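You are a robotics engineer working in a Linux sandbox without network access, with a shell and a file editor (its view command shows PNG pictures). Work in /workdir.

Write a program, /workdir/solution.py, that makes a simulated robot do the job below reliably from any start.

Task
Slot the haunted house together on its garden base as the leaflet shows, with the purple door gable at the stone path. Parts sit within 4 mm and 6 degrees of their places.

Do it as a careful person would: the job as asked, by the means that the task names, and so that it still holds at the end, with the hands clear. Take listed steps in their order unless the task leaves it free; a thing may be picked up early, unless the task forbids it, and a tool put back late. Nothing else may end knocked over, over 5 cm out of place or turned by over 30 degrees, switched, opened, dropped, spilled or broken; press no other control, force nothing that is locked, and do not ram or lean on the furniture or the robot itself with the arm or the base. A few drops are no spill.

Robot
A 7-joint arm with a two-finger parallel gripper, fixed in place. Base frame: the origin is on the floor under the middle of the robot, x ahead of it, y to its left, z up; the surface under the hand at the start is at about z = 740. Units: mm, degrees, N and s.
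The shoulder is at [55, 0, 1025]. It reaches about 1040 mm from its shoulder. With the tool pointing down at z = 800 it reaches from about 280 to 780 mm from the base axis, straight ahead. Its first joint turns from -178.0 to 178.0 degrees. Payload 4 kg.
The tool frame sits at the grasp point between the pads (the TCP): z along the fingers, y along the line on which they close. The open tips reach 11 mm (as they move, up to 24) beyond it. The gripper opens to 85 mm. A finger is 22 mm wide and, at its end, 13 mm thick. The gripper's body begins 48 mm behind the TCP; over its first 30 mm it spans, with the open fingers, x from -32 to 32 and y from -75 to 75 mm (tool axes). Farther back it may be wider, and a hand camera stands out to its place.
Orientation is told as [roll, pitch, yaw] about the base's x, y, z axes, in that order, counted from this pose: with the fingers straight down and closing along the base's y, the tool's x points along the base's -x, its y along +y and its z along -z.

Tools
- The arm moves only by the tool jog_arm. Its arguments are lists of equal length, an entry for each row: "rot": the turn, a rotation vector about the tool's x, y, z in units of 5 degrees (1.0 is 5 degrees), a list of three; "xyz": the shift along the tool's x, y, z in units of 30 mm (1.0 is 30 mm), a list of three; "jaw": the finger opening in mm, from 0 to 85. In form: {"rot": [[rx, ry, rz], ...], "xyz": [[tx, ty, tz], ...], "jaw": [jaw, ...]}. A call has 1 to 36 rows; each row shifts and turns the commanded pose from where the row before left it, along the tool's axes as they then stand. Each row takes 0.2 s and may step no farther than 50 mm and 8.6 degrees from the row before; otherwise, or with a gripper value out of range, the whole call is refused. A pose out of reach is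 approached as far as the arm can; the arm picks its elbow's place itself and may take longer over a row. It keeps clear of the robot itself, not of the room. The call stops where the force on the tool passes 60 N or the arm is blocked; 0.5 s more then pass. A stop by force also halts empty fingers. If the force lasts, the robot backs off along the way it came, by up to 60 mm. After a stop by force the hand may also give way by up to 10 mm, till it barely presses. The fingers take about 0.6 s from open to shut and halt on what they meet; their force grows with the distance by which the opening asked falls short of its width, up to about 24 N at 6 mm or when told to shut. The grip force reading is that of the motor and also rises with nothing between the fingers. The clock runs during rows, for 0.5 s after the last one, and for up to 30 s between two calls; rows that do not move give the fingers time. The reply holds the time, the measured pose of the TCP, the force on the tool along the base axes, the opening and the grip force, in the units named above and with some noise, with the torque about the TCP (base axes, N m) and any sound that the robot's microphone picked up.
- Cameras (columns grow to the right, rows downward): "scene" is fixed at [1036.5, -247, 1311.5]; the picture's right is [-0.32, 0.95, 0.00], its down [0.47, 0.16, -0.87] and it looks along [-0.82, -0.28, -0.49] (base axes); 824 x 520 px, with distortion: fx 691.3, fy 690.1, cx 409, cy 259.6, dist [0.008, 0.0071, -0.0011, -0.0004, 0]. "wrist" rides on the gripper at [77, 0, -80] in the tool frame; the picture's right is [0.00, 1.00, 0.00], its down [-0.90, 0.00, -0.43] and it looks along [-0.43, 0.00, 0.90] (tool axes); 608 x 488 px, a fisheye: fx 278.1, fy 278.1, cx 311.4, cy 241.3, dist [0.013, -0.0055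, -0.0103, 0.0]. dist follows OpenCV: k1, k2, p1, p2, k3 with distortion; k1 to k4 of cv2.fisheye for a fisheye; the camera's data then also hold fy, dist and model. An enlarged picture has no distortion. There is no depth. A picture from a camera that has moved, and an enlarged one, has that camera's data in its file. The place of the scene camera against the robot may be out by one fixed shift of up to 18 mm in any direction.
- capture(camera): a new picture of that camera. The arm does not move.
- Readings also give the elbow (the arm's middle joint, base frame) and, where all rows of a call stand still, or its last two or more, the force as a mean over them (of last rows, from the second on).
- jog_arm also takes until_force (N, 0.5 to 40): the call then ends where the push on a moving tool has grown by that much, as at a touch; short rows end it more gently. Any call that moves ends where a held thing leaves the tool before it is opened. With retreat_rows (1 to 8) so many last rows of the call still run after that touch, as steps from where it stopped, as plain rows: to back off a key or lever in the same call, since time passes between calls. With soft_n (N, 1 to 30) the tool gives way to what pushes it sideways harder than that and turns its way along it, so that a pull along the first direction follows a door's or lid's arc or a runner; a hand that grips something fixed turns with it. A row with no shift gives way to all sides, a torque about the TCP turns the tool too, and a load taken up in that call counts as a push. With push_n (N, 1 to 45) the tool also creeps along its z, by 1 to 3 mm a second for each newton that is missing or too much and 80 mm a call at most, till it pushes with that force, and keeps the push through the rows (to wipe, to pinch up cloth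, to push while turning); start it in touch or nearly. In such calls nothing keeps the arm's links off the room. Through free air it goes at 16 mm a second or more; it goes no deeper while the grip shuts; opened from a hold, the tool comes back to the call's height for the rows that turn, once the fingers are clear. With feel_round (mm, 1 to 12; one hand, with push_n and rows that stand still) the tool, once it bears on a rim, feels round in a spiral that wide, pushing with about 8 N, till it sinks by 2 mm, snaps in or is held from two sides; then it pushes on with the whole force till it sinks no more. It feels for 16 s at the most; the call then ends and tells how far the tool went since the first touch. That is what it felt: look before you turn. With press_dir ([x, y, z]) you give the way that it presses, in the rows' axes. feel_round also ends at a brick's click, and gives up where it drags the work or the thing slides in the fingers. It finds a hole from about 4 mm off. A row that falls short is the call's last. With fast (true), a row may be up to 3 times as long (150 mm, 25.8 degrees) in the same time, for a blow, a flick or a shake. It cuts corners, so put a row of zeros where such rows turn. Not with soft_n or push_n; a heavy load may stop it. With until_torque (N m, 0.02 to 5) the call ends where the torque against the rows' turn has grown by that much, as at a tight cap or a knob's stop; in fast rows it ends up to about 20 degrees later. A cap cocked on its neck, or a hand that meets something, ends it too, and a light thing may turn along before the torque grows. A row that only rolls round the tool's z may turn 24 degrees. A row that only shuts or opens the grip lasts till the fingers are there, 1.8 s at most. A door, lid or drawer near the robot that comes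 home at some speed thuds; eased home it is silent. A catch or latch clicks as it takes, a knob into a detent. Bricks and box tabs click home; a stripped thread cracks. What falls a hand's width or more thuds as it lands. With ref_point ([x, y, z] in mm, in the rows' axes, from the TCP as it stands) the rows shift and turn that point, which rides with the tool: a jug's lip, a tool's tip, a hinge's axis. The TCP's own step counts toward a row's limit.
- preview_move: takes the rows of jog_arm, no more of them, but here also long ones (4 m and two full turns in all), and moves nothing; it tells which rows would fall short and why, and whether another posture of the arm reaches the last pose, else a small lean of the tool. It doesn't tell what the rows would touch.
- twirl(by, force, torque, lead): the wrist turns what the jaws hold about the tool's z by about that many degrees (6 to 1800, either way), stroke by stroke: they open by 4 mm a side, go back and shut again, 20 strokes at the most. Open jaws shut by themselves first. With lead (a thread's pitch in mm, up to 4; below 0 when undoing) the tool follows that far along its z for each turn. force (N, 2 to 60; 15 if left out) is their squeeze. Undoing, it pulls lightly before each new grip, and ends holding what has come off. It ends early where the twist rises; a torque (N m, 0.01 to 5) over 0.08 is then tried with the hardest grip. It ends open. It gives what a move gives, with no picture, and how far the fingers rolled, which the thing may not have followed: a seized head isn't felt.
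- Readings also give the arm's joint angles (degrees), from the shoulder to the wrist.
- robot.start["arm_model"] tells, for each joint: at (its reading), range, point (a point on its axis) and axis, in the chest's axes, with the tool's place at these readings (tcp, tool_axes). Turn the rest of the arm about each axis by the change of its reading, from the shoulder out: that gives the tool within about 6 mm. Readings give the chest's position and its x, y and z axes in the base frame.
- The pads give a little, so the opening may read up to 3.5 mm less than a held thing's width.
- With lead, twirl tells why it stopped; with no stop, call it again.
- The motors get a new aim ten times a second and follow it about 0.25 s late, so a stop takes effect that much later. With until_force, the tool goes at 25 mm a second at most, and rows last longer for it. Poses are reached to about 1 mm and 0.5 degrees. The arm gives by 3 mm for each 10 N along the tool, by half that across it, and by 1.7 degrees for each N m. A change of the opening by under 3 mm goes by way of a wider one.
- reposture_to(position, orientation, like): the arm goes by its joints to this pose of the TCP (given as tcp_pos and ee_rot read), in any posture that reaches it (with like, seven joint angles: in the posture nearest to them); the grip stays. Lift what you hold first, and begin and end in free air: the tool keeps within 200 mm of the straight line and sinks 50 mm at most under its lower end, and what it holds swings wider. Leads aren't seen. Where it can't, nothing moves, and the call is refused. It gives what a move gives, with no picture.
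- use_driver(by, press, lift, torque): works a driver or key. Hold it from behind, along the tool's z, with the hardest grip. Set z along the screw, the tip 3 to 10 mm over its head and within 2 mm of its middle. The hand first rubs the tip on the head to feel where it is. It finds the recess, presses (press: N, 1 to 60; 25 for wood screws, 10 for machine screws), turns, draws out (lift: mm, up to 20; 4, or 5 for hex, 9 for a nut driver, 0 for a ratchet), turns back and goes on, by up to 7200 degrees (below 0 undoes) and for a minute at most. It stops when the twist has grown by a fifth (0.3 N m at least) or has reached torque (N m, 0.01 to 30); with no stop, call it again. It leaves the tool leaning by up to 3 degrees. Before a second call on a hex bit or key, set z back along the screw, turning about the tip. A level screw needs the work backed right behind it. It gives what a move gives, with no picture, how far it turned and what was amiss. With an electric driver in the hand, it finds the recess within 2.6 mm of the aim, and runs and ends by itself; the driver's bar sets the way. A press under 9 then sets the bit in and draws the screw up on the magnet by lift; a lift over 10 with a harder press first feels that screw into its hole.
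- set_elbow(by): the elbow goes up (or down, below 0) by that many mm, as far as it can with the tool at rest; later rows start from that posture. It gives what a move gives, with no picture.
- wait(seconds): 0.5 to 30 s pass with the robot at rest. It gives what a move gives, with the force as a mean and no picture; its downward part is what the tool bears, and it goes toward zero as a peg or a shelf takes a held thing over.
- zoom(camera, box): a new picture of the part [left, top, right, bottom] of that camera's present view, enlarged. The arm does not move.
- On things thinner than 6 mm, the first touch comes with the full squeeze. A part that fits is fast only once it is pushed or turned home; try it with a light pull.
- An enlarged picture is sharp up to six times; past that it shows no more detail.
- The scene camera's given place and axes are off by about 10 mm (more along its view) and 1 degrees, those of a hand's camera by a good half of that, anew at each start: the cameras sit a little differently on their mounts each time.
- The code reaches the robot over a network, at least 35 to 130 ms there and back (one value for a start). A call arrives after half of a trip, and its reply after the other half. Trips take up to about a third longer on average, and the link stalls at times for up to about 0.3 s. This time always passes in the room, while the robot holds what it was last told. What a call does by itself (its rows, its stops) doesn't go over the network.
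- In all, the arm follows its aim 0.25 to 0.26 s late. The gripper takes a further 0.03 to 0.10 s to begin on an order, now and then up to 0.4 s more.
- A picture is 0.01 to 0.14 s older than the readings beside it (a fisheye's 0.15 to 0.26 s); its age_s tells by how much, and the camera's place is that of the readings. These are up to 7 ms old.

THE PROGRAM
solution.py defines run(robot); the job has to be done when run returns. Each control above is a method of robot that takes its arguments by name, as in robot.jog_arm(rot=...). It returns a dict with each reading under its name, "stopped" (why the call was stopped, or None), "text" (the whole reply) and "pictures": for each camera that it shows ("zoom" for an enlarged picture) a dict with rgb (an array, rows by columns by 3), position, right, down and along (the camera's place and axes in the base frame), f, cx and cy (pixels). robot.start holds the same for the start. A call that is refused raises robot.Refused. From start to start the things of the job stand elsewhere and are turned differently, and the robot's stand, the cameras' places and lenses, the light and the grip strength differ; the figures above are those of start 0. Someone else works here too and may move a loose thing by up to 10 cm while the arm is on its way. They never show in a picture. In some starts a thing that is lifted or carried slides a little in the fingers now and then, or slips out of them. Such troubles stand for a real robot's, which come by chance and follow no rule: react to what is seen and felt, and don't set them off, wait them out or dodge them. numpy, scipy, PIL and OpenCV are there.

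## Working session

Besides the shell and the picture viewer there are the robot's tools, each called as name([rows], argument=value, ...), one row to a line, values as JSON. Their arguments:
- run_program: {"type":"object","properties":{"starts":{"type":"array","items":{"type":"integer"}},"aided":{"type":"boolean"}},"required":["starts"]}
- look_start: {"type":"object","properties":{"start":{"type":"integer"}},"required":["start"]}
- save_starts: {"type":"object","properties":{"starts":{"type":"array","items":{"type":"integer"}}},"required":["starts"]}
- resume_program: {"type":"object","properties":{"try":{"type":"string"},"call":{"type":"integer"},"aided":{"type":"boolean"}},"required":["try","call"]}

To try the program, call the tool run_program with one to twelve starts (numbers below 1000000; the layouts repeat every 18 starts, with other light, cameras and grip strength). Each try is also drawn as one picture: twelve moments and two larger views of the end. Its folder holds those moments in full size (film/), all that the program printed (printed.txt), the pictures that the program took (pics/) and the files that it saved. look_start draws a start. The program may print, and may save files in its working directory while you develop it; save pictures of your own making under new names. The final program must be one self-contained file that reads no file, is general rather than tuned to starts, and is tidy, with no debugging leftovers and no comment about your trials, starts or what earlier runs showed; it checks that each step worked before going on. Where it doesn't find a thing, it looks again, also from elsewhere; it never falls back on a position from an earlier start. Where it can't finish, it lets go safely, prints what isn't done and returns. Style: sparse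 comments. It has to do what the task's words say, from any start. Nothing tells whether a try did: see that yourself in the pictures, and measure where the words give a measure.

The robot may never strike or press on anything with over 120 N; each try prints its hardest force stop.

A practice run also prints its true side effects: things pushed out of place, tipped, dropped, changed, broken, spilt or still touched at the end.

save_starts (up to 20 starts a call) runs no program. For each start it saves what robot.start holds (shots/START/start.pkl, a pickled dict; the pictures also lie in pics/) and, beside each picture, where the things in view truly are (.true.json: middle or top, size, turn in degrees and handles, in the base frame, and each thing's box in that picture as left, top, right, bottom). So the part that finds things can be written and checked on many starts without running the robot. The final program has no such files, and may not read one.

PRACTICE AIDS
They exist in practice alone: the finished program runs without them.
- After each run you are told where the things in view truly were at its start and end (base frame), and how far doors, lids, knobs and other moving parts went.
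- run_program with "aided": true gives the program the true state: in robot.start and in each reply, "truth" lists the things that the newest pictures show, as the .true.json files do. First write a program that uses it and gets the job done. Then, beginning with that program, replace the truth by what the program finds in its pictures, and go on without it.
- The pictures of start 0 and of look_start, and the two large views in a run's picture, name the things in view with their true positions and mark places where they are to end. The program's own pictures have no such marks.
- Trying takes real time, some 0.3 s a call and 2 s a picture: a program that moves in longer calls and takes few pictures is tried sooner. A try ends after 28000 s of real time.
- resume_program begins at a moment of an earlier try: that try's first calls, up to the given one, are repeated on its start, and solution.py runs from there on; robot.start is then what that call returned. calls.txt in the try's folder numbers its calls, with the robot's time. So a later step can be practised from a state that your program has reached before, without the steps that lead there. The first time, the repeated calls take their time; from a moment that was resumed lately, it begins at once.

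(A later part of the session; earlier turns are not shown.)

View /workdir/dev/sv0.png

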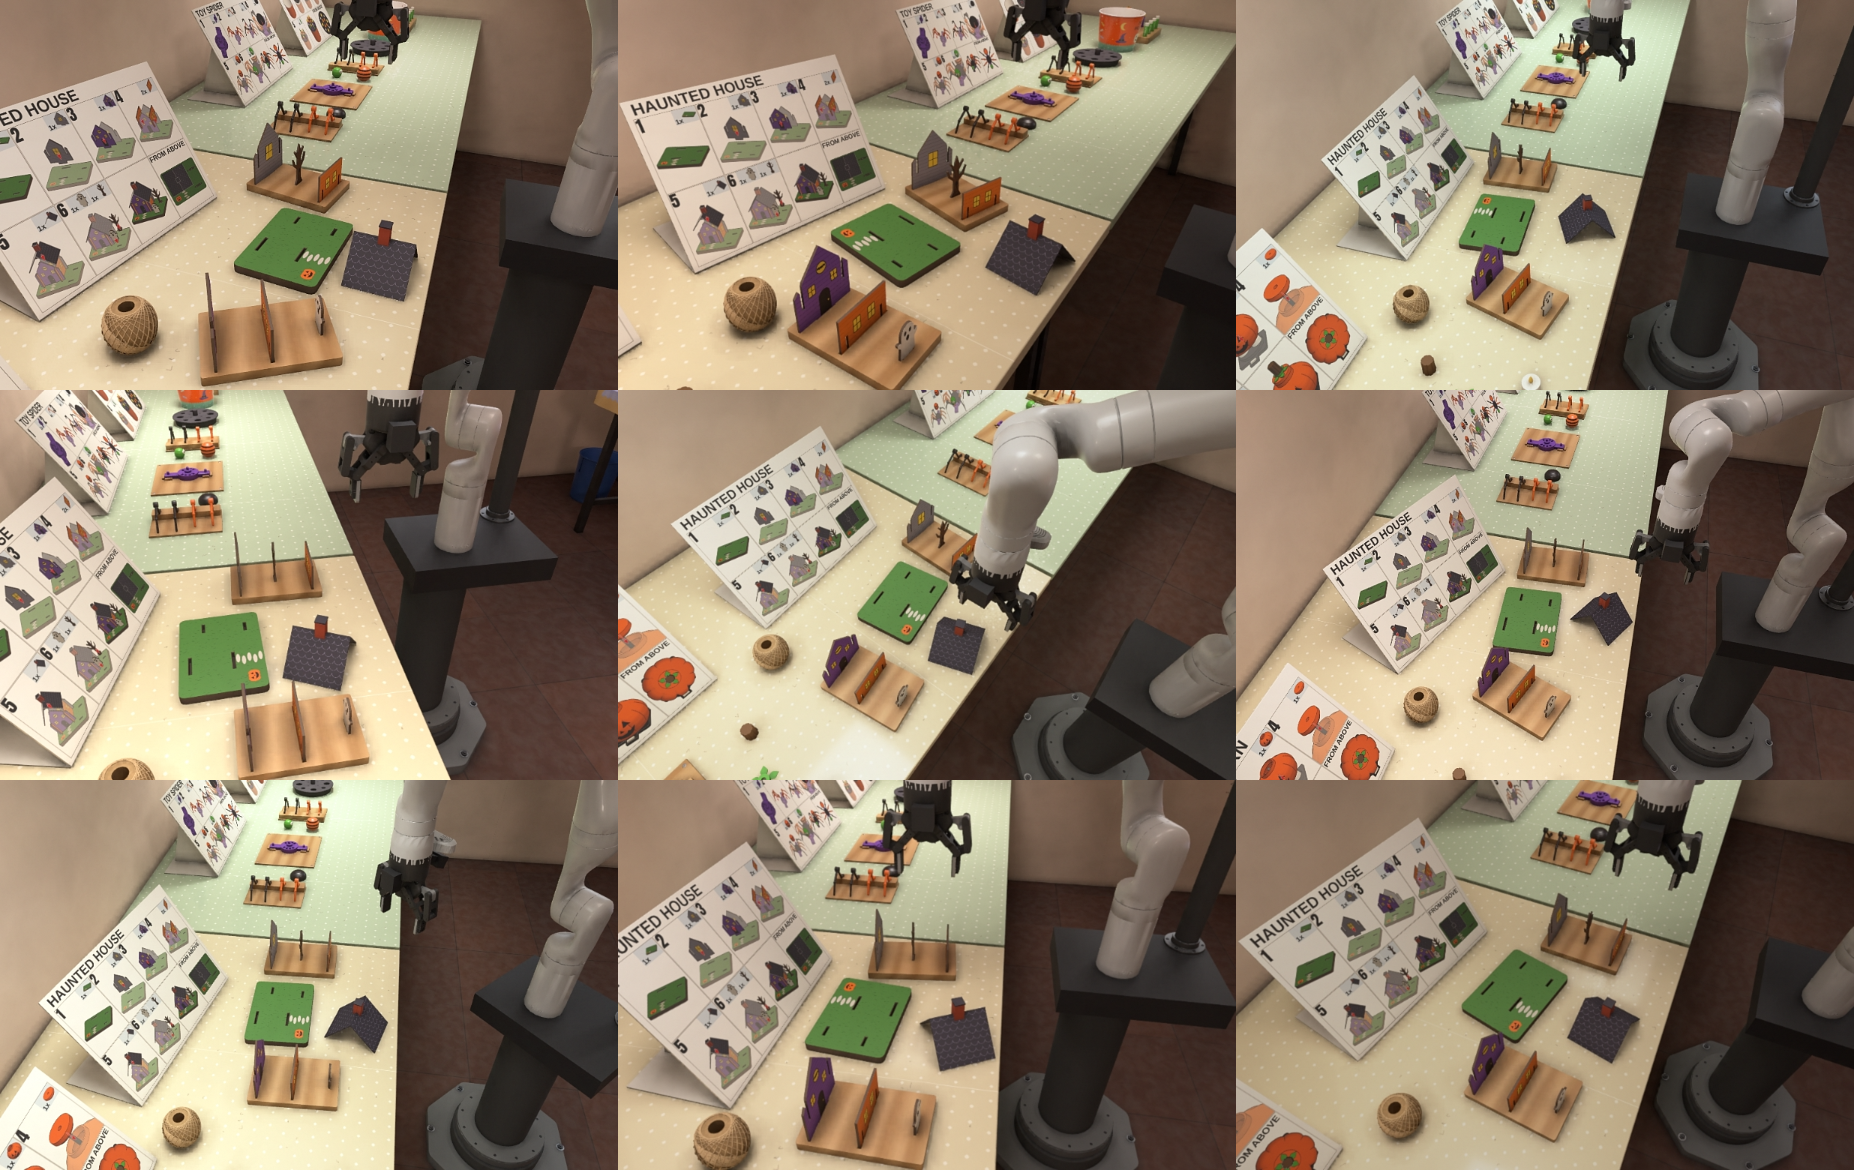

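View /workdir/dev/sv1.png

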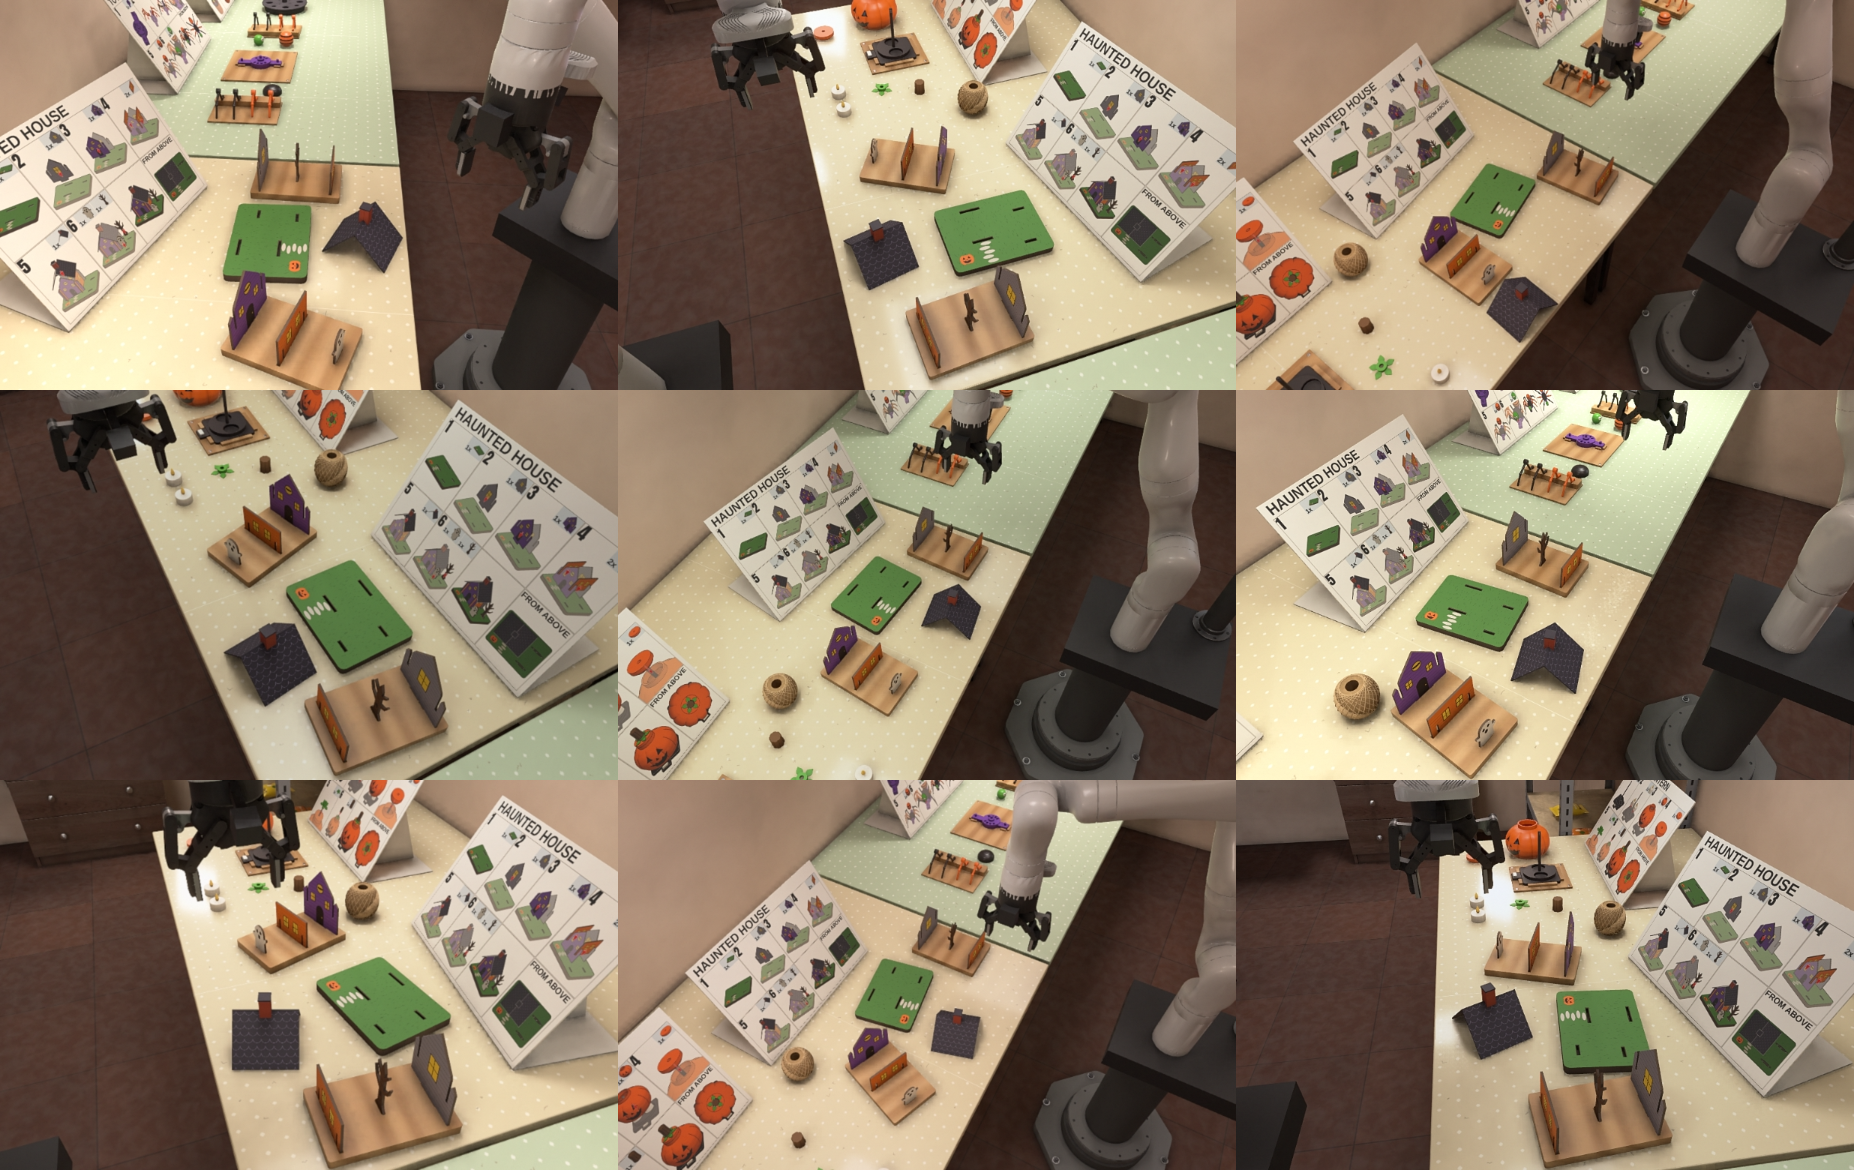

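```bash
cd /workdir; cat > solution.py <<'E'
import numpy as np, cv2, pickle
def run(robot):
    boxes=[(20,130,160,260),(120,100,260,230),(220,80,350,200),(60,230,200,360),(140,200,280,320),(220,170,360,290),
           (220,320,330,450),(280,365,370,480),(355,415,415,490),(380,165,480,270),(450,225,530,305),(480,280,620,400),(280,265,465,390)]
    for i,b in enumerate(boxes):
        r=robot.zoom(camera='scene',box=list(b))
        p=r['pictures']['zoom']
        print(i,p['rgb'].shape,{k:v for k,v in p.items() if k!='rgb'})
    print(r['text'])
    r=robot.zoom(camera='wrist',box=[200,150,400,350])
    p=r['pictures']['zoom']
    print(p['rgb'].shape,{k:v for k,v in p.items() if k!='rgb'})
    print(r.get('truth'))
    print([a for a in dir(robot)])
E
```

```text
(no output)
```

run_program(starts=[1], aided=true)

```text
start 1: the program ran to its end; ended at 2 s after 14 calls; force stops 0; side effects: none; picture: runs/003_start1/film.png
truly, at the start (base frame, mm): garden base middle [378.0, -553.0, 748.0], turned 79.0 degrees; door gable middle [588.0, -523.0, 811.0], turned -179.0 degrees; window gable middle [164.0, -615.0, 811.0], turned 164.0 degrees; bare tree middle [185.0, -542.0, 796.0], turned 164.0 degrees; ghost middle [584.0, -373.0, 778.0], turned -179.0 degrees; house side middle [586.0, -448.0, 779.0], turned -179.0 degrees; house side middle [205.0, -470.0, 779.0], turned 164.0 degrees; house roof middle [289.0, -323.0, 789.0], turned -9.0 degrees; slotted block middle [185.0, -542.0, 748.0], turned 164.0 degrees; short leg middle [-154.0, -581.0, 775.0], turned 0.0 degrees; short leg middle [-154.0, -627.0, 775.0], turned 0.0 degrees; long leg middle [-146.0, -673.0, 777.0], turned 0.0 degrees; leg block middle [-150.0,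 -650.0, 751.0], turned 180.0 degrees; long leg middle [-146.0, -719.0, 777.0], turned 0.0 degrees
truly, at the end (base frame, mm): garden base middle [378.0, -553.0, 748.0], turned 79.0 degrees; door gable middle [588.0, -523.0, 811.0], turned -179.0 degrees; window gable middle [164.0, -615.0, 811.0], turned 164.0 degrees; bare tree middle [185.0, -542.0, 796.0], turned 164.0 degrees; ghost middle [584.0, -373.0, 778.0], turned -179.0 degrees; house side middle [586.0, -448.0, 779.0], turned -179.0 degrees; house side middle [205.0, -470.0, 779.0], turned 164.0 degrees; house roof middle [289.0, -323.0, 789.0], turned -9.0 degrees; slotted block middle [185.0, -542.0, 748.0], turned 164.0 degrees; short leg middle [-154.0, -581.0, 775.0], turned 0.0 degrees; short leg middle [-154.0, -627.0, 775.0], turned 0.0 degrees; long leg middle [-146.0, -673.0, 777.0], turned 0.0 degrees; leg block middle [-150.0, -650.0, 751.0], turned 180.0 degrees; long leg middle [-146.0, -719.0, 777.0], turned 0.0 degrees
-9.030e-01]), 'f': 763.7, 'cx': 341.5, 'cy': 274.8, 'age_s': 0.193}
[{'name': 'garden base', 'centre': [378.0, -553.0, 748.0], 'size': [200.0, 150.0, 16.0], 'yaw': 79.0, 'tilt': 0, 'foot_top_z': [740.0, 756.0]}, {'name': 'door gable', 'centre': [588.0, -523.0, 811.0], 'size': [110.0, 4.0, 134.0], 'yaw': -179.0, 'tilt': 0, 'foot_top_z': [744.0, 878.0]}, {'name': 'window gable', 'centre': [164.0, -615.0, 811.0], 'size': [110.0, 4.0, 134.0], 'yaw': 164.0, 'tilt': 0, 'foot_top_z': [744.0, 878.0]}, {'name': 'bare tree', 'centre': [185.0, -542.0, 796.0], 'size': [52.0, 4.0, 104.0], 'yaw': 164.0, 'tilt': 0, 'foot_top_z': [744.0, 848.0]}, {'name': 'ghost', 'centre': [584.0, -373.0, 778.0], 'size': [46.0, 4.0, 67.0], 'yaw': -179.0, 'tilt': 0, 'foot_top_z': [744.0, 811.0]}, {'name':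 'house side', 'centre': [586.0, -448.0, 779.0], 'size': [102.0, 4.0, 70.0], 'yaw': -179.0, 'tilt': 0, 'foot_top_z': [744.0, 814.0]}, {'name': 'house side', 'centre': [205.0, -470.0, 779.0], 'size': [102.0, 4.0, 70.0], 'yaw': 164.0, 'tilt': 0, 'foot_top_z': [744.0, 814.0]}, {'name': 'house roof', 'centre': [289.0, -323.0, 789.0], 'size': [126.0, 104.0, 97.0], 'yaw': -9.0, 'tilt': 0, 'foot_top_z': [740.0, 837.0]}, {'name': 'slotted block', 'centre': [185.0, -542.0, 748.0], 'size': [122.0, 190.0, 16.0], 'yaw': 164.0, 'tilt': 0, 'foot_top_z': [740.0, 756.0]}, {'name': 'short leg', 'centre': [-154.0, -581.0, 775.0], 'size': [80.0, 12.0, 60.0], 'yaw': 0.0, 'tilt': 0, 'foot_top_z': [745.0, 806.0]}, {'name': 'short leg', 'centre': [-154.0, -627.0, 775.0], 'size': [80.0, 12.0, 60.0], 'yaw': 0.0, 'tilt': 0, 'foot_top_z': [745.0, 806.0]}, {'name': 'long leg', 'centre': [-146.0, -673.0, 777.0], 'size': [96.0, 12.0, 64.0], 'yaw': 0.0, 'tilt': 0, 'foot_top_z': [745.0, 810.0]}, {'name': 'leg block', 'centre': [-150.0, -650.0, 751.0], 'size': [120.0, 184.0, 22.0], 'yaw': 180.0, 'tilt': 0, 'foot_top_z': [740.0, 762.0]}, {'name': 'long leg', 'centre': [-146.0, -719.0, 777.0], 'size': [96.0, 12.0, 64.0], 'yaw': 0.0, 'tilt': 0, 'foot_top_z': [745.0, 810.0]}]
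['Refused', '__class__', '__delattr__', '__dict__', '__dir__', '__doc__', '__eq__', '__firstlineno__', '__format__', '__ge__', '__getattr__', '__getattribute__', '__getstate__', '__gt__', '__hash__', '__init__', '__init_subclass__', '__le__', '__lt__', '__module__', '__ne__', '__new__', '__reduce__', '__reduce_ex__', '__repr__', '__setattr__', '__sizeof__', '__static_attributes__', '__str__', '__subclasshook__', '__weakref__', '_answer', '_n', 'start']
```

```bash
cd /workdir; R=runs/003_start1; ls $R $R/pics; cut -c1-330 $R/printed.txt | head -30; cat $R/calls.txt | head -5
cat > dev/mont.py <<'E'
import sys,cv2,numpy as np
out,cols,w,h=sys.argv[1],int(sys.argv[2]),int(sys.argv[3]),int(sys.argv[4])
ims=[]
for f in sys.argv[5:]:
    im=cv2.imread(f); s=min(w/im.shape[1],h/im.shape[0]); im=cv2.resize(im,None,fx=s,fy=s,interpolation=cv2.INTER_AREA if s<1 else cv2.INTER_CUBIC)
    c=np.zeros((h,w,3),np.uint8); c[:im.shape[0],:im.shape[1]]=im[:h,:w]
    cv2.putText(c,f.split('/')[-1],(3,14),0,.45,(0,255,255),1); ims.append(c)
while len(ims)%cols: ims.append(np.zeros((h,w,3),np.uint8))
cv2.imwrite(out,np.vstack([np.hstack(ims[i:i+cols]) for i in range(0,len(ims),cols)]))
E
python3 dev/mont.py dev/m.png 3 600 560 $(ls $R/pics/*zoom*.png | head -6);python3 dev/mont.py dev/m2.png 3 600 600 $(ls $R/pics/*zoom*.png | tail -8 | head -6)
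```

```text
runs/003_start1:
calls.txt
film
film.png
pics
printed.txt
solution.py

runs/003_start1/pics:
000_scene.json
000_scene.png
000_wrist.json
000_wrist.png
001_zoom.json
001_zoom.png
002_zoom.json
002_zoom.png
003_zoom.json
003_zoom.png
004_zoom.json
004_zoom.png
005_zoom.json
005_zoom.png
006_zoom.json
006_zoom.png
007_zoom.json
007_zoom.png
008_zoom.json
008_zoom.png
009_zoom.json
009_zoom.png
010_zoom.json
010_zoom.png
011_zoom.json
011_zoom.png
012_zoom.json
012_zoom.png
013_zoom.json
013_zoom.png
014_zoom.json
014_zoom.png
0 (517, 824, 3) {'position': array([ 994.4,  -67. , 1326.4]), 'right': array([-0.5801,  0.8145,  0.    ]), 'down': array([ 0.4145,  0.2952, -0.8608]), 'along': array([-0.7012, -0.4994, -0.5089]), 'f': 2750.7, 'cx': 1658.1, 'cy': 514.7, 'age_s': 0.102}
1 (517, 824, 3) {'position': array([ 994.4,  -67. , 1326.4]), 'right': array([-0.5801,  0.8145,  0.    ]), 'down': array([ 0.4145,  0.2952, -0.8608]), 'along': array([-0.7012, -0.4994, -0.5089]), 'f': 2750.7, 'cx': 1281.5, 'cy': 634.6, 'age_s': 0.072}
2 (517, 824, 3) {'position': array([ 994.4,  -67. , 1326.4]), 'right': array([-0.5801,  0.8145,  0.    ]), 'down': array([ 0.4145,  0.2952, -0.8608]), 'along': array([-0.7012, -0.4994, -0.5089]), 'f': 2980.2, 'cx': 945.7, 'cy': 774.2, 'age_s': 0.058}
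3 (517, 824, 3) {'position': array([ 994.4,  -67. , 1326.4]), 'right': array([-0.5801,  0.8145,  0.    ]), 'down': array([ 0.4145,  0.2952, -0.8608]), 'along': array([-0.7012, -0.4994, -0.5089]), 'f': 2749.0, 'cx': 1518.6, 'cy': 117.4, 'age_s': 0.044}
4 (517, 824, 3) {'position': array([ 994.4,  -67. , 1326.4]), 'right': array([-0.5801,  0.8145,  0.    ]), 'down': array([ 0.4145,  0.2952, -0.8608]), 'along': array([-0.7012, -0.4994, -0.5089]), 'f': 2978.2, 'cx': 1268.0, 'cy': 256.7, 'age_s': 0.051}
5 (517, 824, 3) {'position': array([ 994.4,  -67. , 1326.4]), 'right': array([-0.5801,  0.8145,  0.    ]), 'down': array([ 0.4145,  0.2952, -0.8608]), 'along': array([-0.7012, -0.4994, -0.5089]), 'f': 2978.2, 'cx': 924.1, 'cy': 386.1, 'age_s': 0.104}
6 (517, 824, 3) {'position': array([ 994.4,  -67. , 1326.4]), 'right': array([-0.5801,  0.8145,  0.    ]), 'down': array([ 0.4145,  0.2952, -0.8608]), 'along': array([-0.7012, -0.4994, -0.5089]), 'f': 2745.5, 'cx': 943.7, 'cy': -240.4, 'age_s': 0.053}
7 (517, 824, 3) {'position': array([ 994.4,  -67. , 1326.4]), 'right': array([-0.5801,  0.8145,  0.    ]), 'down': array([ 0.4145,  0.2952, -0.8608]), 'along': array([-0.7012, -0.4994, -0.5089]), 'f': 3103.4, 'cx': 788.6, 'cy': -474.0, 'age_s': 0.106}
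8 (517, 824, 3) {'position': array([ 994.4,  -67. , 1326.4]), 'right': array([-0.5801,  0.8145,  0.    ]), 'down': array([ 0.4145,  0.2952, -0.8608]), 'along': array([-0.7012, -0.4994, -0.5089]), 'f': 4762.0, 'cx': 576.9, 'cy': -1072.7, 'age_s': 0.056}
9 (517, 824, 3) {'position': array([ 994.4,  -67. , 1326.4]), 'right': array([-0.5801,  0.8145,  0.    ]), 'down': array([ 0.4145,  0.2952, -0.8608]), 'along': array([-0.7012, -0.4994, -0.5089]), 'f': 3401.4, 'cx': 308.6, 'cy': 466.0, 'age_s': 0.052}
10 (517, 824, 3) {'position': array([ 994.4,  -67. , 1326.4]), 'right': array([-0.5801,  0.8145,  0.    ]), 'down': array([ 0.4145,  0.2952, -0.8608]), 'along': array([-0.7012, -0.4994, -0.5089]), 'f': 4464.4, 'cx': -111.2, 'cy': 223.6, 'age_s': 0.058}
11 (517, 824, 3) {'position': array([ 994.4,  -67. , 1326.4]), 'right': array([-0.5801,  0.8145,  0.    ]), 'down': array([ 0.4145,  0.2952, -0.8608]), 'along': array([-0.7012, -0.4994, -0.5089]), 'f': 2974.2, 'cx': -194.6, 'cy': -88.0, 'age_s': 0.045}
12 (517, 824, 3) {'position': array([ 994.4,  -67. , 1326.4]), 'right': array([-0.5801,  0.8145,  0.    ]), 'down': array([ 0.4145,  0.2952, -0.8608]), 'along': array([-0.7012, -0.4994, -0.5089]), 'f': 2855.3, 'cx': 562.5, 'cy': -22.5, 'age_s': 0.108}
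4.13 times; it has an f, cx and cy of its own
(608, 608, 3) {'position': array([ -47.8, -459. , 1098.1]), 'right': array([-4.e-04,  1.e+00, -6.e-04]), 'down': array([9.030e-01, 5.000e-04, 4.298e-01]), 'along': array([ 4.298e-01, -4.000e-04, -9.030e-01]), 'f': 763.7, 'cx': 341.5, 'cy': 274.8, 'age_s': 0.193}
[{'name': 'garden base', 'centre': [378.0, -553.0, 748.0], 'size': [200.0, 150.0, 16.0], 'yaw': 79.0, 'tilt': 0, 'foot_top_z': [740.0, 756.0]}, {'name': 'door gable', 'centre': [588.0, -523.0, 811.0], 'size': [110.0, 4.0, 134.0], 'yaw': -179.0, 'tilt': 0, 'foot_top_z': [744.0, 878.0]}, {'name': 'window gable', 'centre': [164.0, 
['Refused', '__class__', '__delattr__', '__dict__', '__dir__', '__doc__', '__eq__', '__firstlineno__', '__format__', '__ge__', '__getattr__', '__getattribute__', '__getstate__', '__gt__', '__hash__', '__init__', '__init_subclass__', '__le__', '__lt__', '__module__', '__ne__', '__new__', '__reduce__', '__reduce_ex__', '__repr__',
1 0.1 s zoom
2 0.3 s zoom
3 0.4 s zoom
4 0.5 s zoom
5 0.6 s zoom
```

View /workdir/dev/m.png

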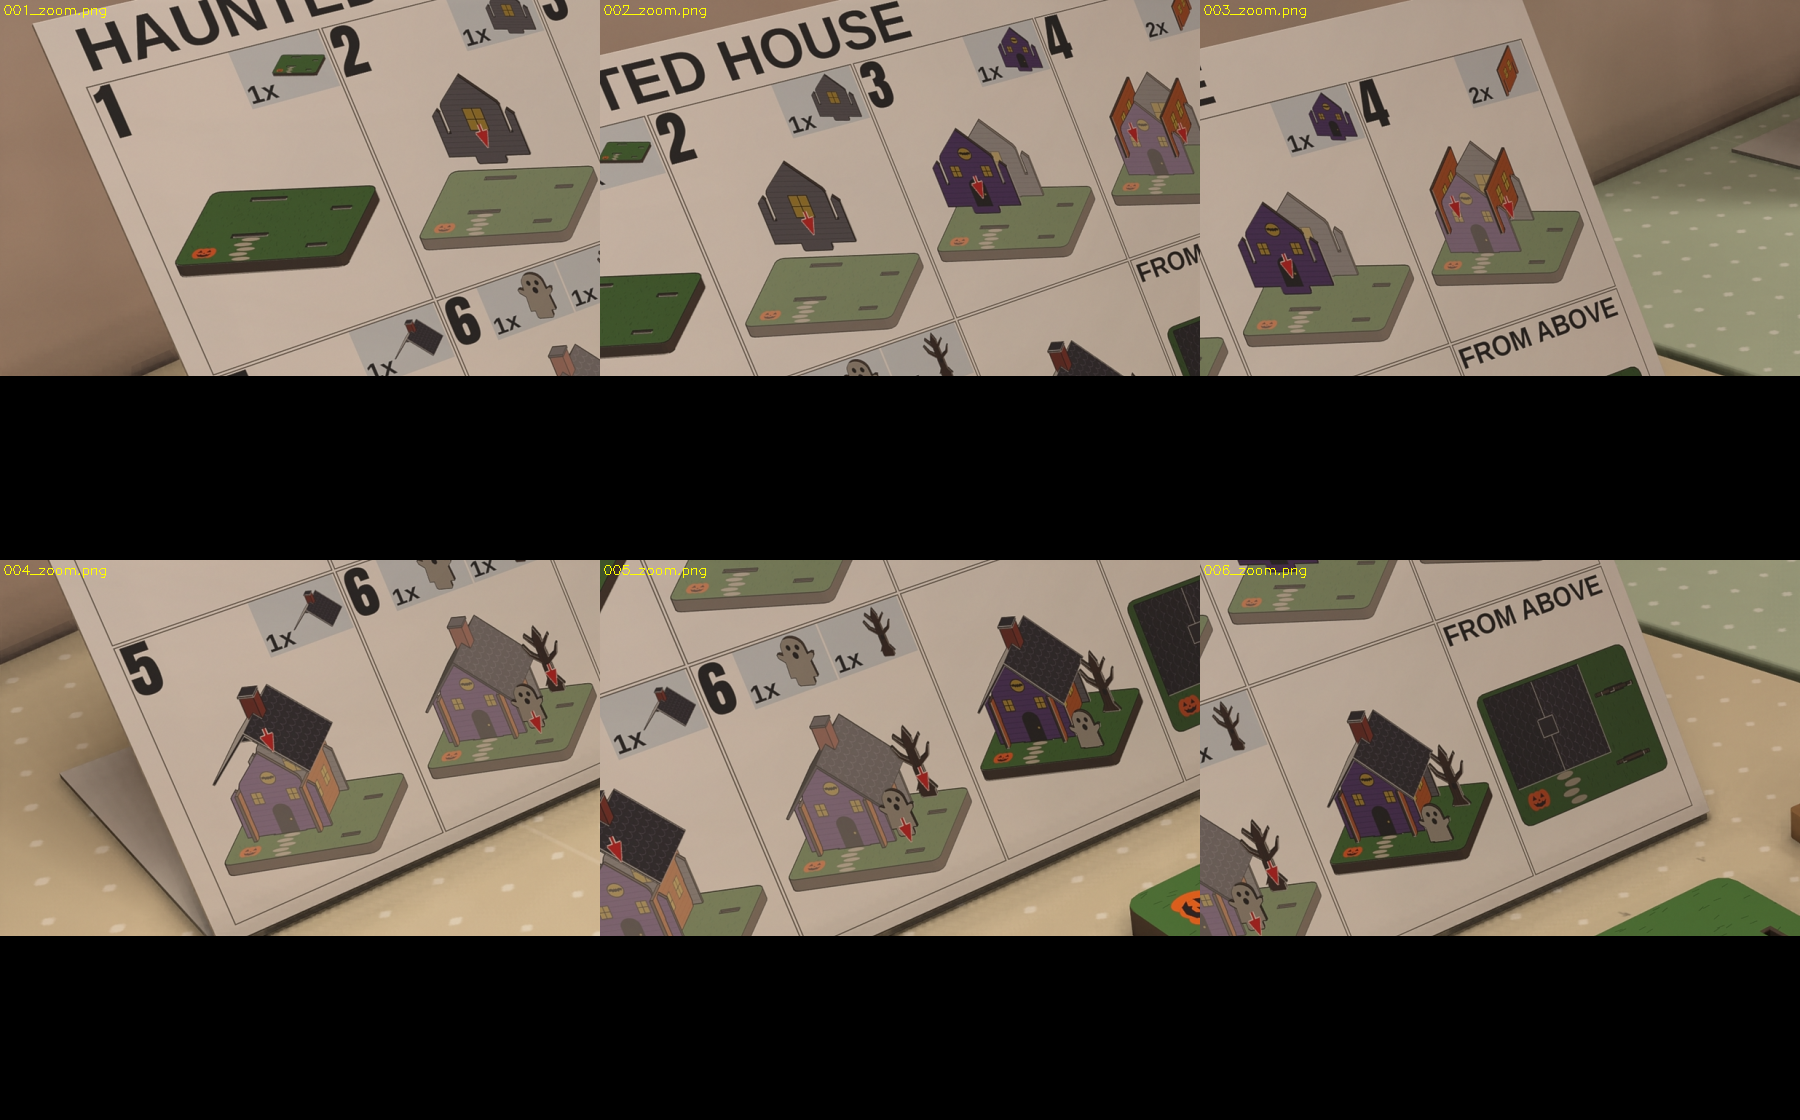

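View /workdir/dev/m2.png

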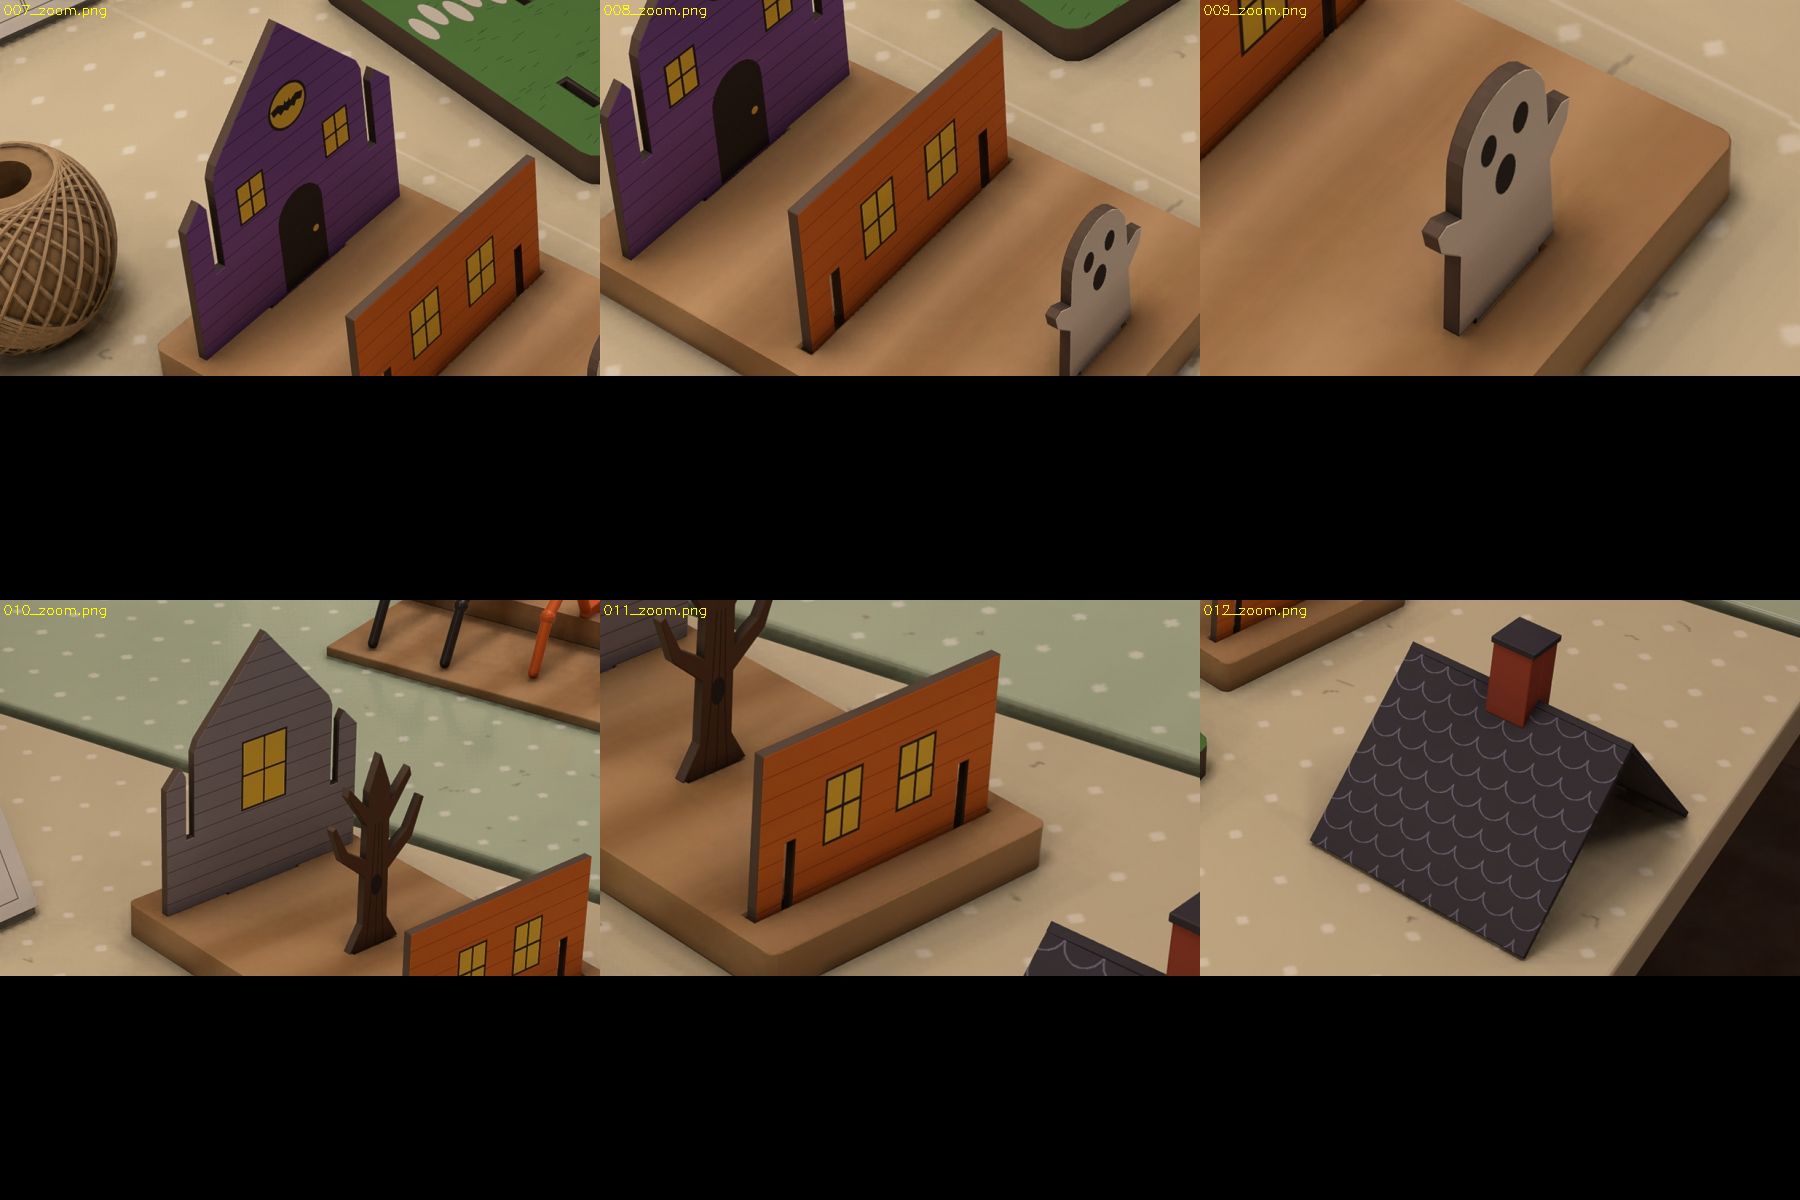

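```bash
cd /workdir; cat > dev/reach.py <<'E'
import json,pickle,numpy as np
for s in range(18):
    d=pickle.load(open(f'shots/{s}/start.pkl','rb'))
    P=np.array(d['arm_model']['point']); tcp=np.array(d['arm_model']['tcp'])
    th={}
    for c in('scene','wrist'):
        for t in json.load(open(f'shots/{s}/pics/000_{c}.true.json'))['things']:
            th[t['name']]=t
    out=f"{s:2d} {P[0]} {np.linalg.norm(P[3]-P[1]):.1f} {np.linalg.norm(P[5]-P[3]):.1f} {np.linalg.norm(tcp-P[5]):.1f} "
    for n in('door gable','window gable','garden base'):
        t=th[n]; v=np.array(t['centre'][:2])-[60,0]; a=np.radians(t['yaw'])
        out+=f"| {n[:4]} r {np.linalg.norm(v):.0f} along {v@[np.cos(a),np.sin(a)]:5.0f} perp {v@[-np.sin(a),np.cos(a)]:5.0f} "
    print(out)
E
python3 dev/reach.py
cat > solution.py <<'E'
import numpy as np, cv2, pickle, time
from scipy.spatial.transform import Rotation as Rot
R0=np.diag([-1.,1,-1])
def pose(r): return np.array(r['tcp_pos'],float), Rot.from_euler('xyz',r['ee_rot'],degrees=True).as_matrix()@R0
def Rz(a): return Rot.from_euler('z',a,degrees=True).as_matrix()
def Ry(a): return Rot.from_euler('y',a,degrees=True).as_matrix()
def Rx(a): return Rot.from_euler('x',a,degrees=True).as_matrix()
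class A:
    def __init__(s,robot): s.r=robot; s.last=robot.start; s.jaw=85; s.log=[]
    def go(s,p,R,**kw):
        p0,Q=pose(s.last); p=np.array(p,float)
        rv=Rot.from_matrix(Q.T@R).as_rotvec()
        n=int(max(1,np.ceil(np.linalg.norm(p-p0)/35),np.ceil(np.degrees(np.linalg.norm(rv))/7)))
        xyz=[];rot=[]
        for i in range(n):
            xyz.append((Q.T@(p-p0)/n/30).tolist()); rot.append((np.degrees(rv)/n/5).tolist()); Q=Q@Rot.from_rotvec(rv/n).as_matrix()
        t=time.time()
        s.last=s.r.jog_arm(rot=rot,xyz=xyz,jaw=[s.jaw]*n,**kw)
        q,Q=pose(s.last)
        print('go',p.round(1),'err',(q-p).round(2),np.degrees(Rot.from_matrix(Q@R.T).as_rotvec()).round(2),s.last['stopped'],list(s.last['pictures']),s.last['joint angles'],round(time.time()-t,1))
        s.log.append(s.last)
    def zoom(s,cam,box):
        r=s.r.zoom(camera=cam,box=box); s.log.append(r); return r
def run(robot):
    a=A(robot)
    b=np.array([315,-518,756.])
    for yaw,lean,h,off in [(30,0,200,0),(90,0,150,0),(180,25,150,0),(180,0,150,0),(270,0,150,0),(270,25,120,0)]:
        R=Rz(yaw)@R0@Ry(lean)
        cam=R@np.array([77,0,-80.]); al=R@np.array([-.43,0,.903])
        p=b-al*((h+80)/-al[2])-cam
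        a.go(p,R)
        if yaw==30: print(a.last['text'])
        a.last=robot.wait(seconds=1); print(a.last['tcp_pos'],a.last['ee_rot'])
        a.zoom('wrist',[311-150,241-150,311+150,241+150])
    pickle.dump(a.log,open('log.pkl','wb'))
E
```

```text
 0 [  60.     0.  -128.4] 420.8 314.5 309.5 | door r 737 along  -195 perp   711 | wind r 632 along  -151 perp   614 | gard r 554 along  -306 perp   462 
 1 [  60.     0.  -128.4] 420.8 314.3 309.5 | door r 743 along  -519 perp   532 | wind r 624 along  -269 perp   563 | gard r 638 along  -482 perp  -418 
 2 [  60.     0.  -128.4] 420.7 314.4 309.5 | door r 665 along  -532 perp   398 | wind r 661 along    42 perp   660 | gard r 610 along   165 perp  -588 
 3 [  60.     0.  -128.4] 420.8 314.4 309.5 | door r 733 along  -499 perp   538 | wind r 532 along  -105 perp   521 | gard r 645 along  -288 perp   577 
 4 [  60.     0.  -128.4] 420.7 314.4 309.5 | door r 709 along  -294 perp   645 | wind r 715 along     9 perp   715 | gard r 629 along   -73 perp   625 
 5 [  60.     0.  -128.4] 420.8 314.5 309.5 | door r 740 along  -560 perp   485 | wind r 672 along    91 perp   666 | gard r 638 along  -107 perp   629 
 6 [  60.     0.  -128.4] 420.8 314.3 309.5 | door r 728 along  -290 perp   667 | wind r 704 along   104 perp   696 | gard r 655 along   -88 perp   649 
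 7 [  60.     0.  -128.4] 420.8 314.4 309.5 | door r 709 along  -499 perp   504 | wind r 530 along    -9 perp   530 | gard r 577 along   299 perp  -494 
 8 [  60.     0.  -128.4] 420.8 314.4 309.5 | door r 731 along  -480 perp   552 | wind r 606 along   -59 perp   603 | gard r 669 along  -364 perp   561 
 9 [  60.     0.  -128.4] 420.8 314.4 309.5 | door r 695 along  -494 perp   489 | wind r 668 along    76 perp   663 | gard r 629 along   -85 perp   623 
10 [  60.     0.  -128.4] 420.7 314.4 309.5 | door r 691 along  -574 perp   385 | wind r 621 along    72 perp   617 | gard r 672 along   657 perp   140 
11 [  60.     0.  -128.4] 420.8 314.4 309.5 | door r 758 along  -450 perp   610 | wind r 560 along     1 perp   560 | gard r 661 along  -137 perp   647 
12 [  60.     0.  -128.4] 420.8 314.4 309.5 | door r 759 along  -279 perp   706 | wind r 579 along  -106 perp   569 | gard r 617 along  -234 perp   571 
13 [  60.     0.  -128.4] 420.8 314.4 309.5 | door r 687 along  -414 perp   548 | wind r 586 along    22 perp   586 | gard r 630 along  -227 perp   588 
14 [  60.     0.  -128.4] 420.8 314.4 309.5 | door r 739 along  -550 perp   493 | wind r 621 along   -70 perp   617 | gard r 658 along  -631 perp  -185 
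15 [  60.     0.  -128.4] 420.8 314.4 309.5 | door r 788 along  -229 perp   754 | wind r 631 along   -12 perp   631 | gard r 686 along   -61 perp   684 
16 [  60.     0.  -128.4] 420.7 314.4 309.5 | door r 742 along  -596 perp   440 | wind r 687 along     8 perp   687 | gard r 700 along   -87 perp   695 
17 [  60.     0.  -128.4] 420.8 314.4 309.5 | door r 721 along  -534 perp   483 | wind r 676 along    88 perp   670 | gard r 668 along  -211 perp   633 
```

run_program(starts=[7])

```text
start 7: the program ran to its end; ended at 24 s after 18 calls; force stops 0; side effects: none; picture: runs/004_start7/film.png
truly, at the start (base frame, mm): garden base middle [315.0, -518.0, 748.0], turned -5.0 degrees; door gable middle [541.0, -521.0, 811.0], turned 178.0 degrees; window gable middle [124.0, -526.0, 811.0], turned -174.0 degrees; bare tree middle [116.0, -451.0, 796.0], turned -174.0 degrees; ghost middle [546.0, -371.0, 778.0], turned 178.0 degrees; house side middle [543.0, -446.0, 779.0], turned 178.0 degrees; house side middle [107.0, -377.0, 779.0], turned -174.0 degrees; house roof middle [343.0, -332.0, 789.0], turned -154.0 degrees; slotted block middle [116.0, -451.0, 748.0], turned -174.0 degrees; leaflet middle [334.0, -748.0, 873.0], turned 175.0 degrees; slotted block middle [543.0, -446.0, 748.0], turned 178.0 degrees
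truly, at the end (base frame, mm): garden base middle [315.0, -518.0, 748.0], turned -5.0 degrees; door gable middle [541.0, -521.0, 811.0], turned 178.0 degrees; window gable middle [124.0, -526.0, 811.0], turned -174.0 degrees; bare tree middle [116.0, -451.0, 796.0], turned -174.0 degrees; ghost middle [546.0, -371.0, 778.0], turned 178.0 degrees; house side middle [543.0, -446.0, 779.0], turned 178.0 degrees; house side middle [107.0, -377.0, 779.0], turned -174.0 degrees; house roof middle [343.0, -332.0, 789.0], turned -154.0 degrees; leaflet middle [334.0, -748.0, 873.0], turned 175.0 degrees; slotted block middle [116.0, -451.0, 748.0], turned -174.0 degrees; slotted block middle [543.0, -446.0, 748.0], turned 178.0 degrees; ball of twine middle [625.0, -636.0, 776.0], turned -168.0 degrees
go [ 266.2 -546.2  956. ] err [ 1.69 -3.63  0.1 ] [ 0.1  -0.17  0.2 ] None [] [-71.9, 42.3, -5.1, 61.0, 3.3, 76.9, -82.4] 1.1
t: 1.6
tcp_pos: [267.9, -549.8, 956.1]
ee_rot: [0.0, -0.2, 30.2]
contact_force: [-1.2, 0.3, -0.1]
ft_torque: [0.02, -0.05, 0.03]
opening: 85.3
gripper_force: 0.0
joint angles: [-71.9, 42.3, -5.1, 61.0, 3.3, 76.9, -82.4]
elbow: [144.5, -270.5, 1334.7]
joints allow a turn about the tool's z of: [110.0, -290.0]
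chest position: [-0.0, 0.0, 1024.9]
chest axes: [[1.0, 0.0, 0.0], [0.0, 1.0, 0.0], [0.0, 0.0, 1.0]]
[267.7, -549.2, 955.9] [-0.2, -0.1, 30.0]
go [ 315.  -550.5  906. ] err [-2.6   2.72 -0.7 ] [0.2 0.3 0.1] None [] [-73.4, 48.2, -18.1, 61.0, 14.2, 73.0, -33.2] 1.5
[312.6, -547.8, 905.9] [0.2, -0.1, 89.9]
go [ 280.9 -518.   881. ] err [0.42 0.   0.45] [-0.27  0.1  -0.03] None [] [-108.9, 52.9, -55.2, 84.8, 22.9, 50.6, 57.9] 2.5
[281.5, -517.7, 881.1] [0.2, 25.0, 180.0]
go [ 347.5 -518.   906. ] err [ 0.78 -2.5   1.  ] [ 0.2 -0.1 -0.1] None [] [-78.6, 51.3, -40.1, 63.0, 31.0, 75.8, 42.3] 1.2
[348.3, -520.5, 907.0] [-0.2, 0.1, 180.0]
go [ 315.  -485.5  906. ] err [-1.    1.88 -1.7 ] [-0.3 -0.   0.2] None [] [-90.9, 53.1, -61.1, 76.2, 46.2, 76.5, 120.2] 2.3
[314.2, -483.5, 904.2] [0.0, -0.3, -89.9]
go [ 315.  -552.4  851. ] err [-0.3   4.16  2.45] [-0.8  -0.09  0.16] None [] [-73.4, 79.1, -55.1, 12.3, 42.1, 115.2, 150.5] 1.6
[314.7, -548.3, 853.7] [0.1, 24.2, -89.8]
```

```bash
cd /workdir; R=runs/004_start7; ls $R;  python3 dev/mont.py dev/m.png 3 608 608 $R/pics/*zoom*.png
```

```text
calls.txt
film
film.png
log.pkl
pics
printed.txt
solution.py
```

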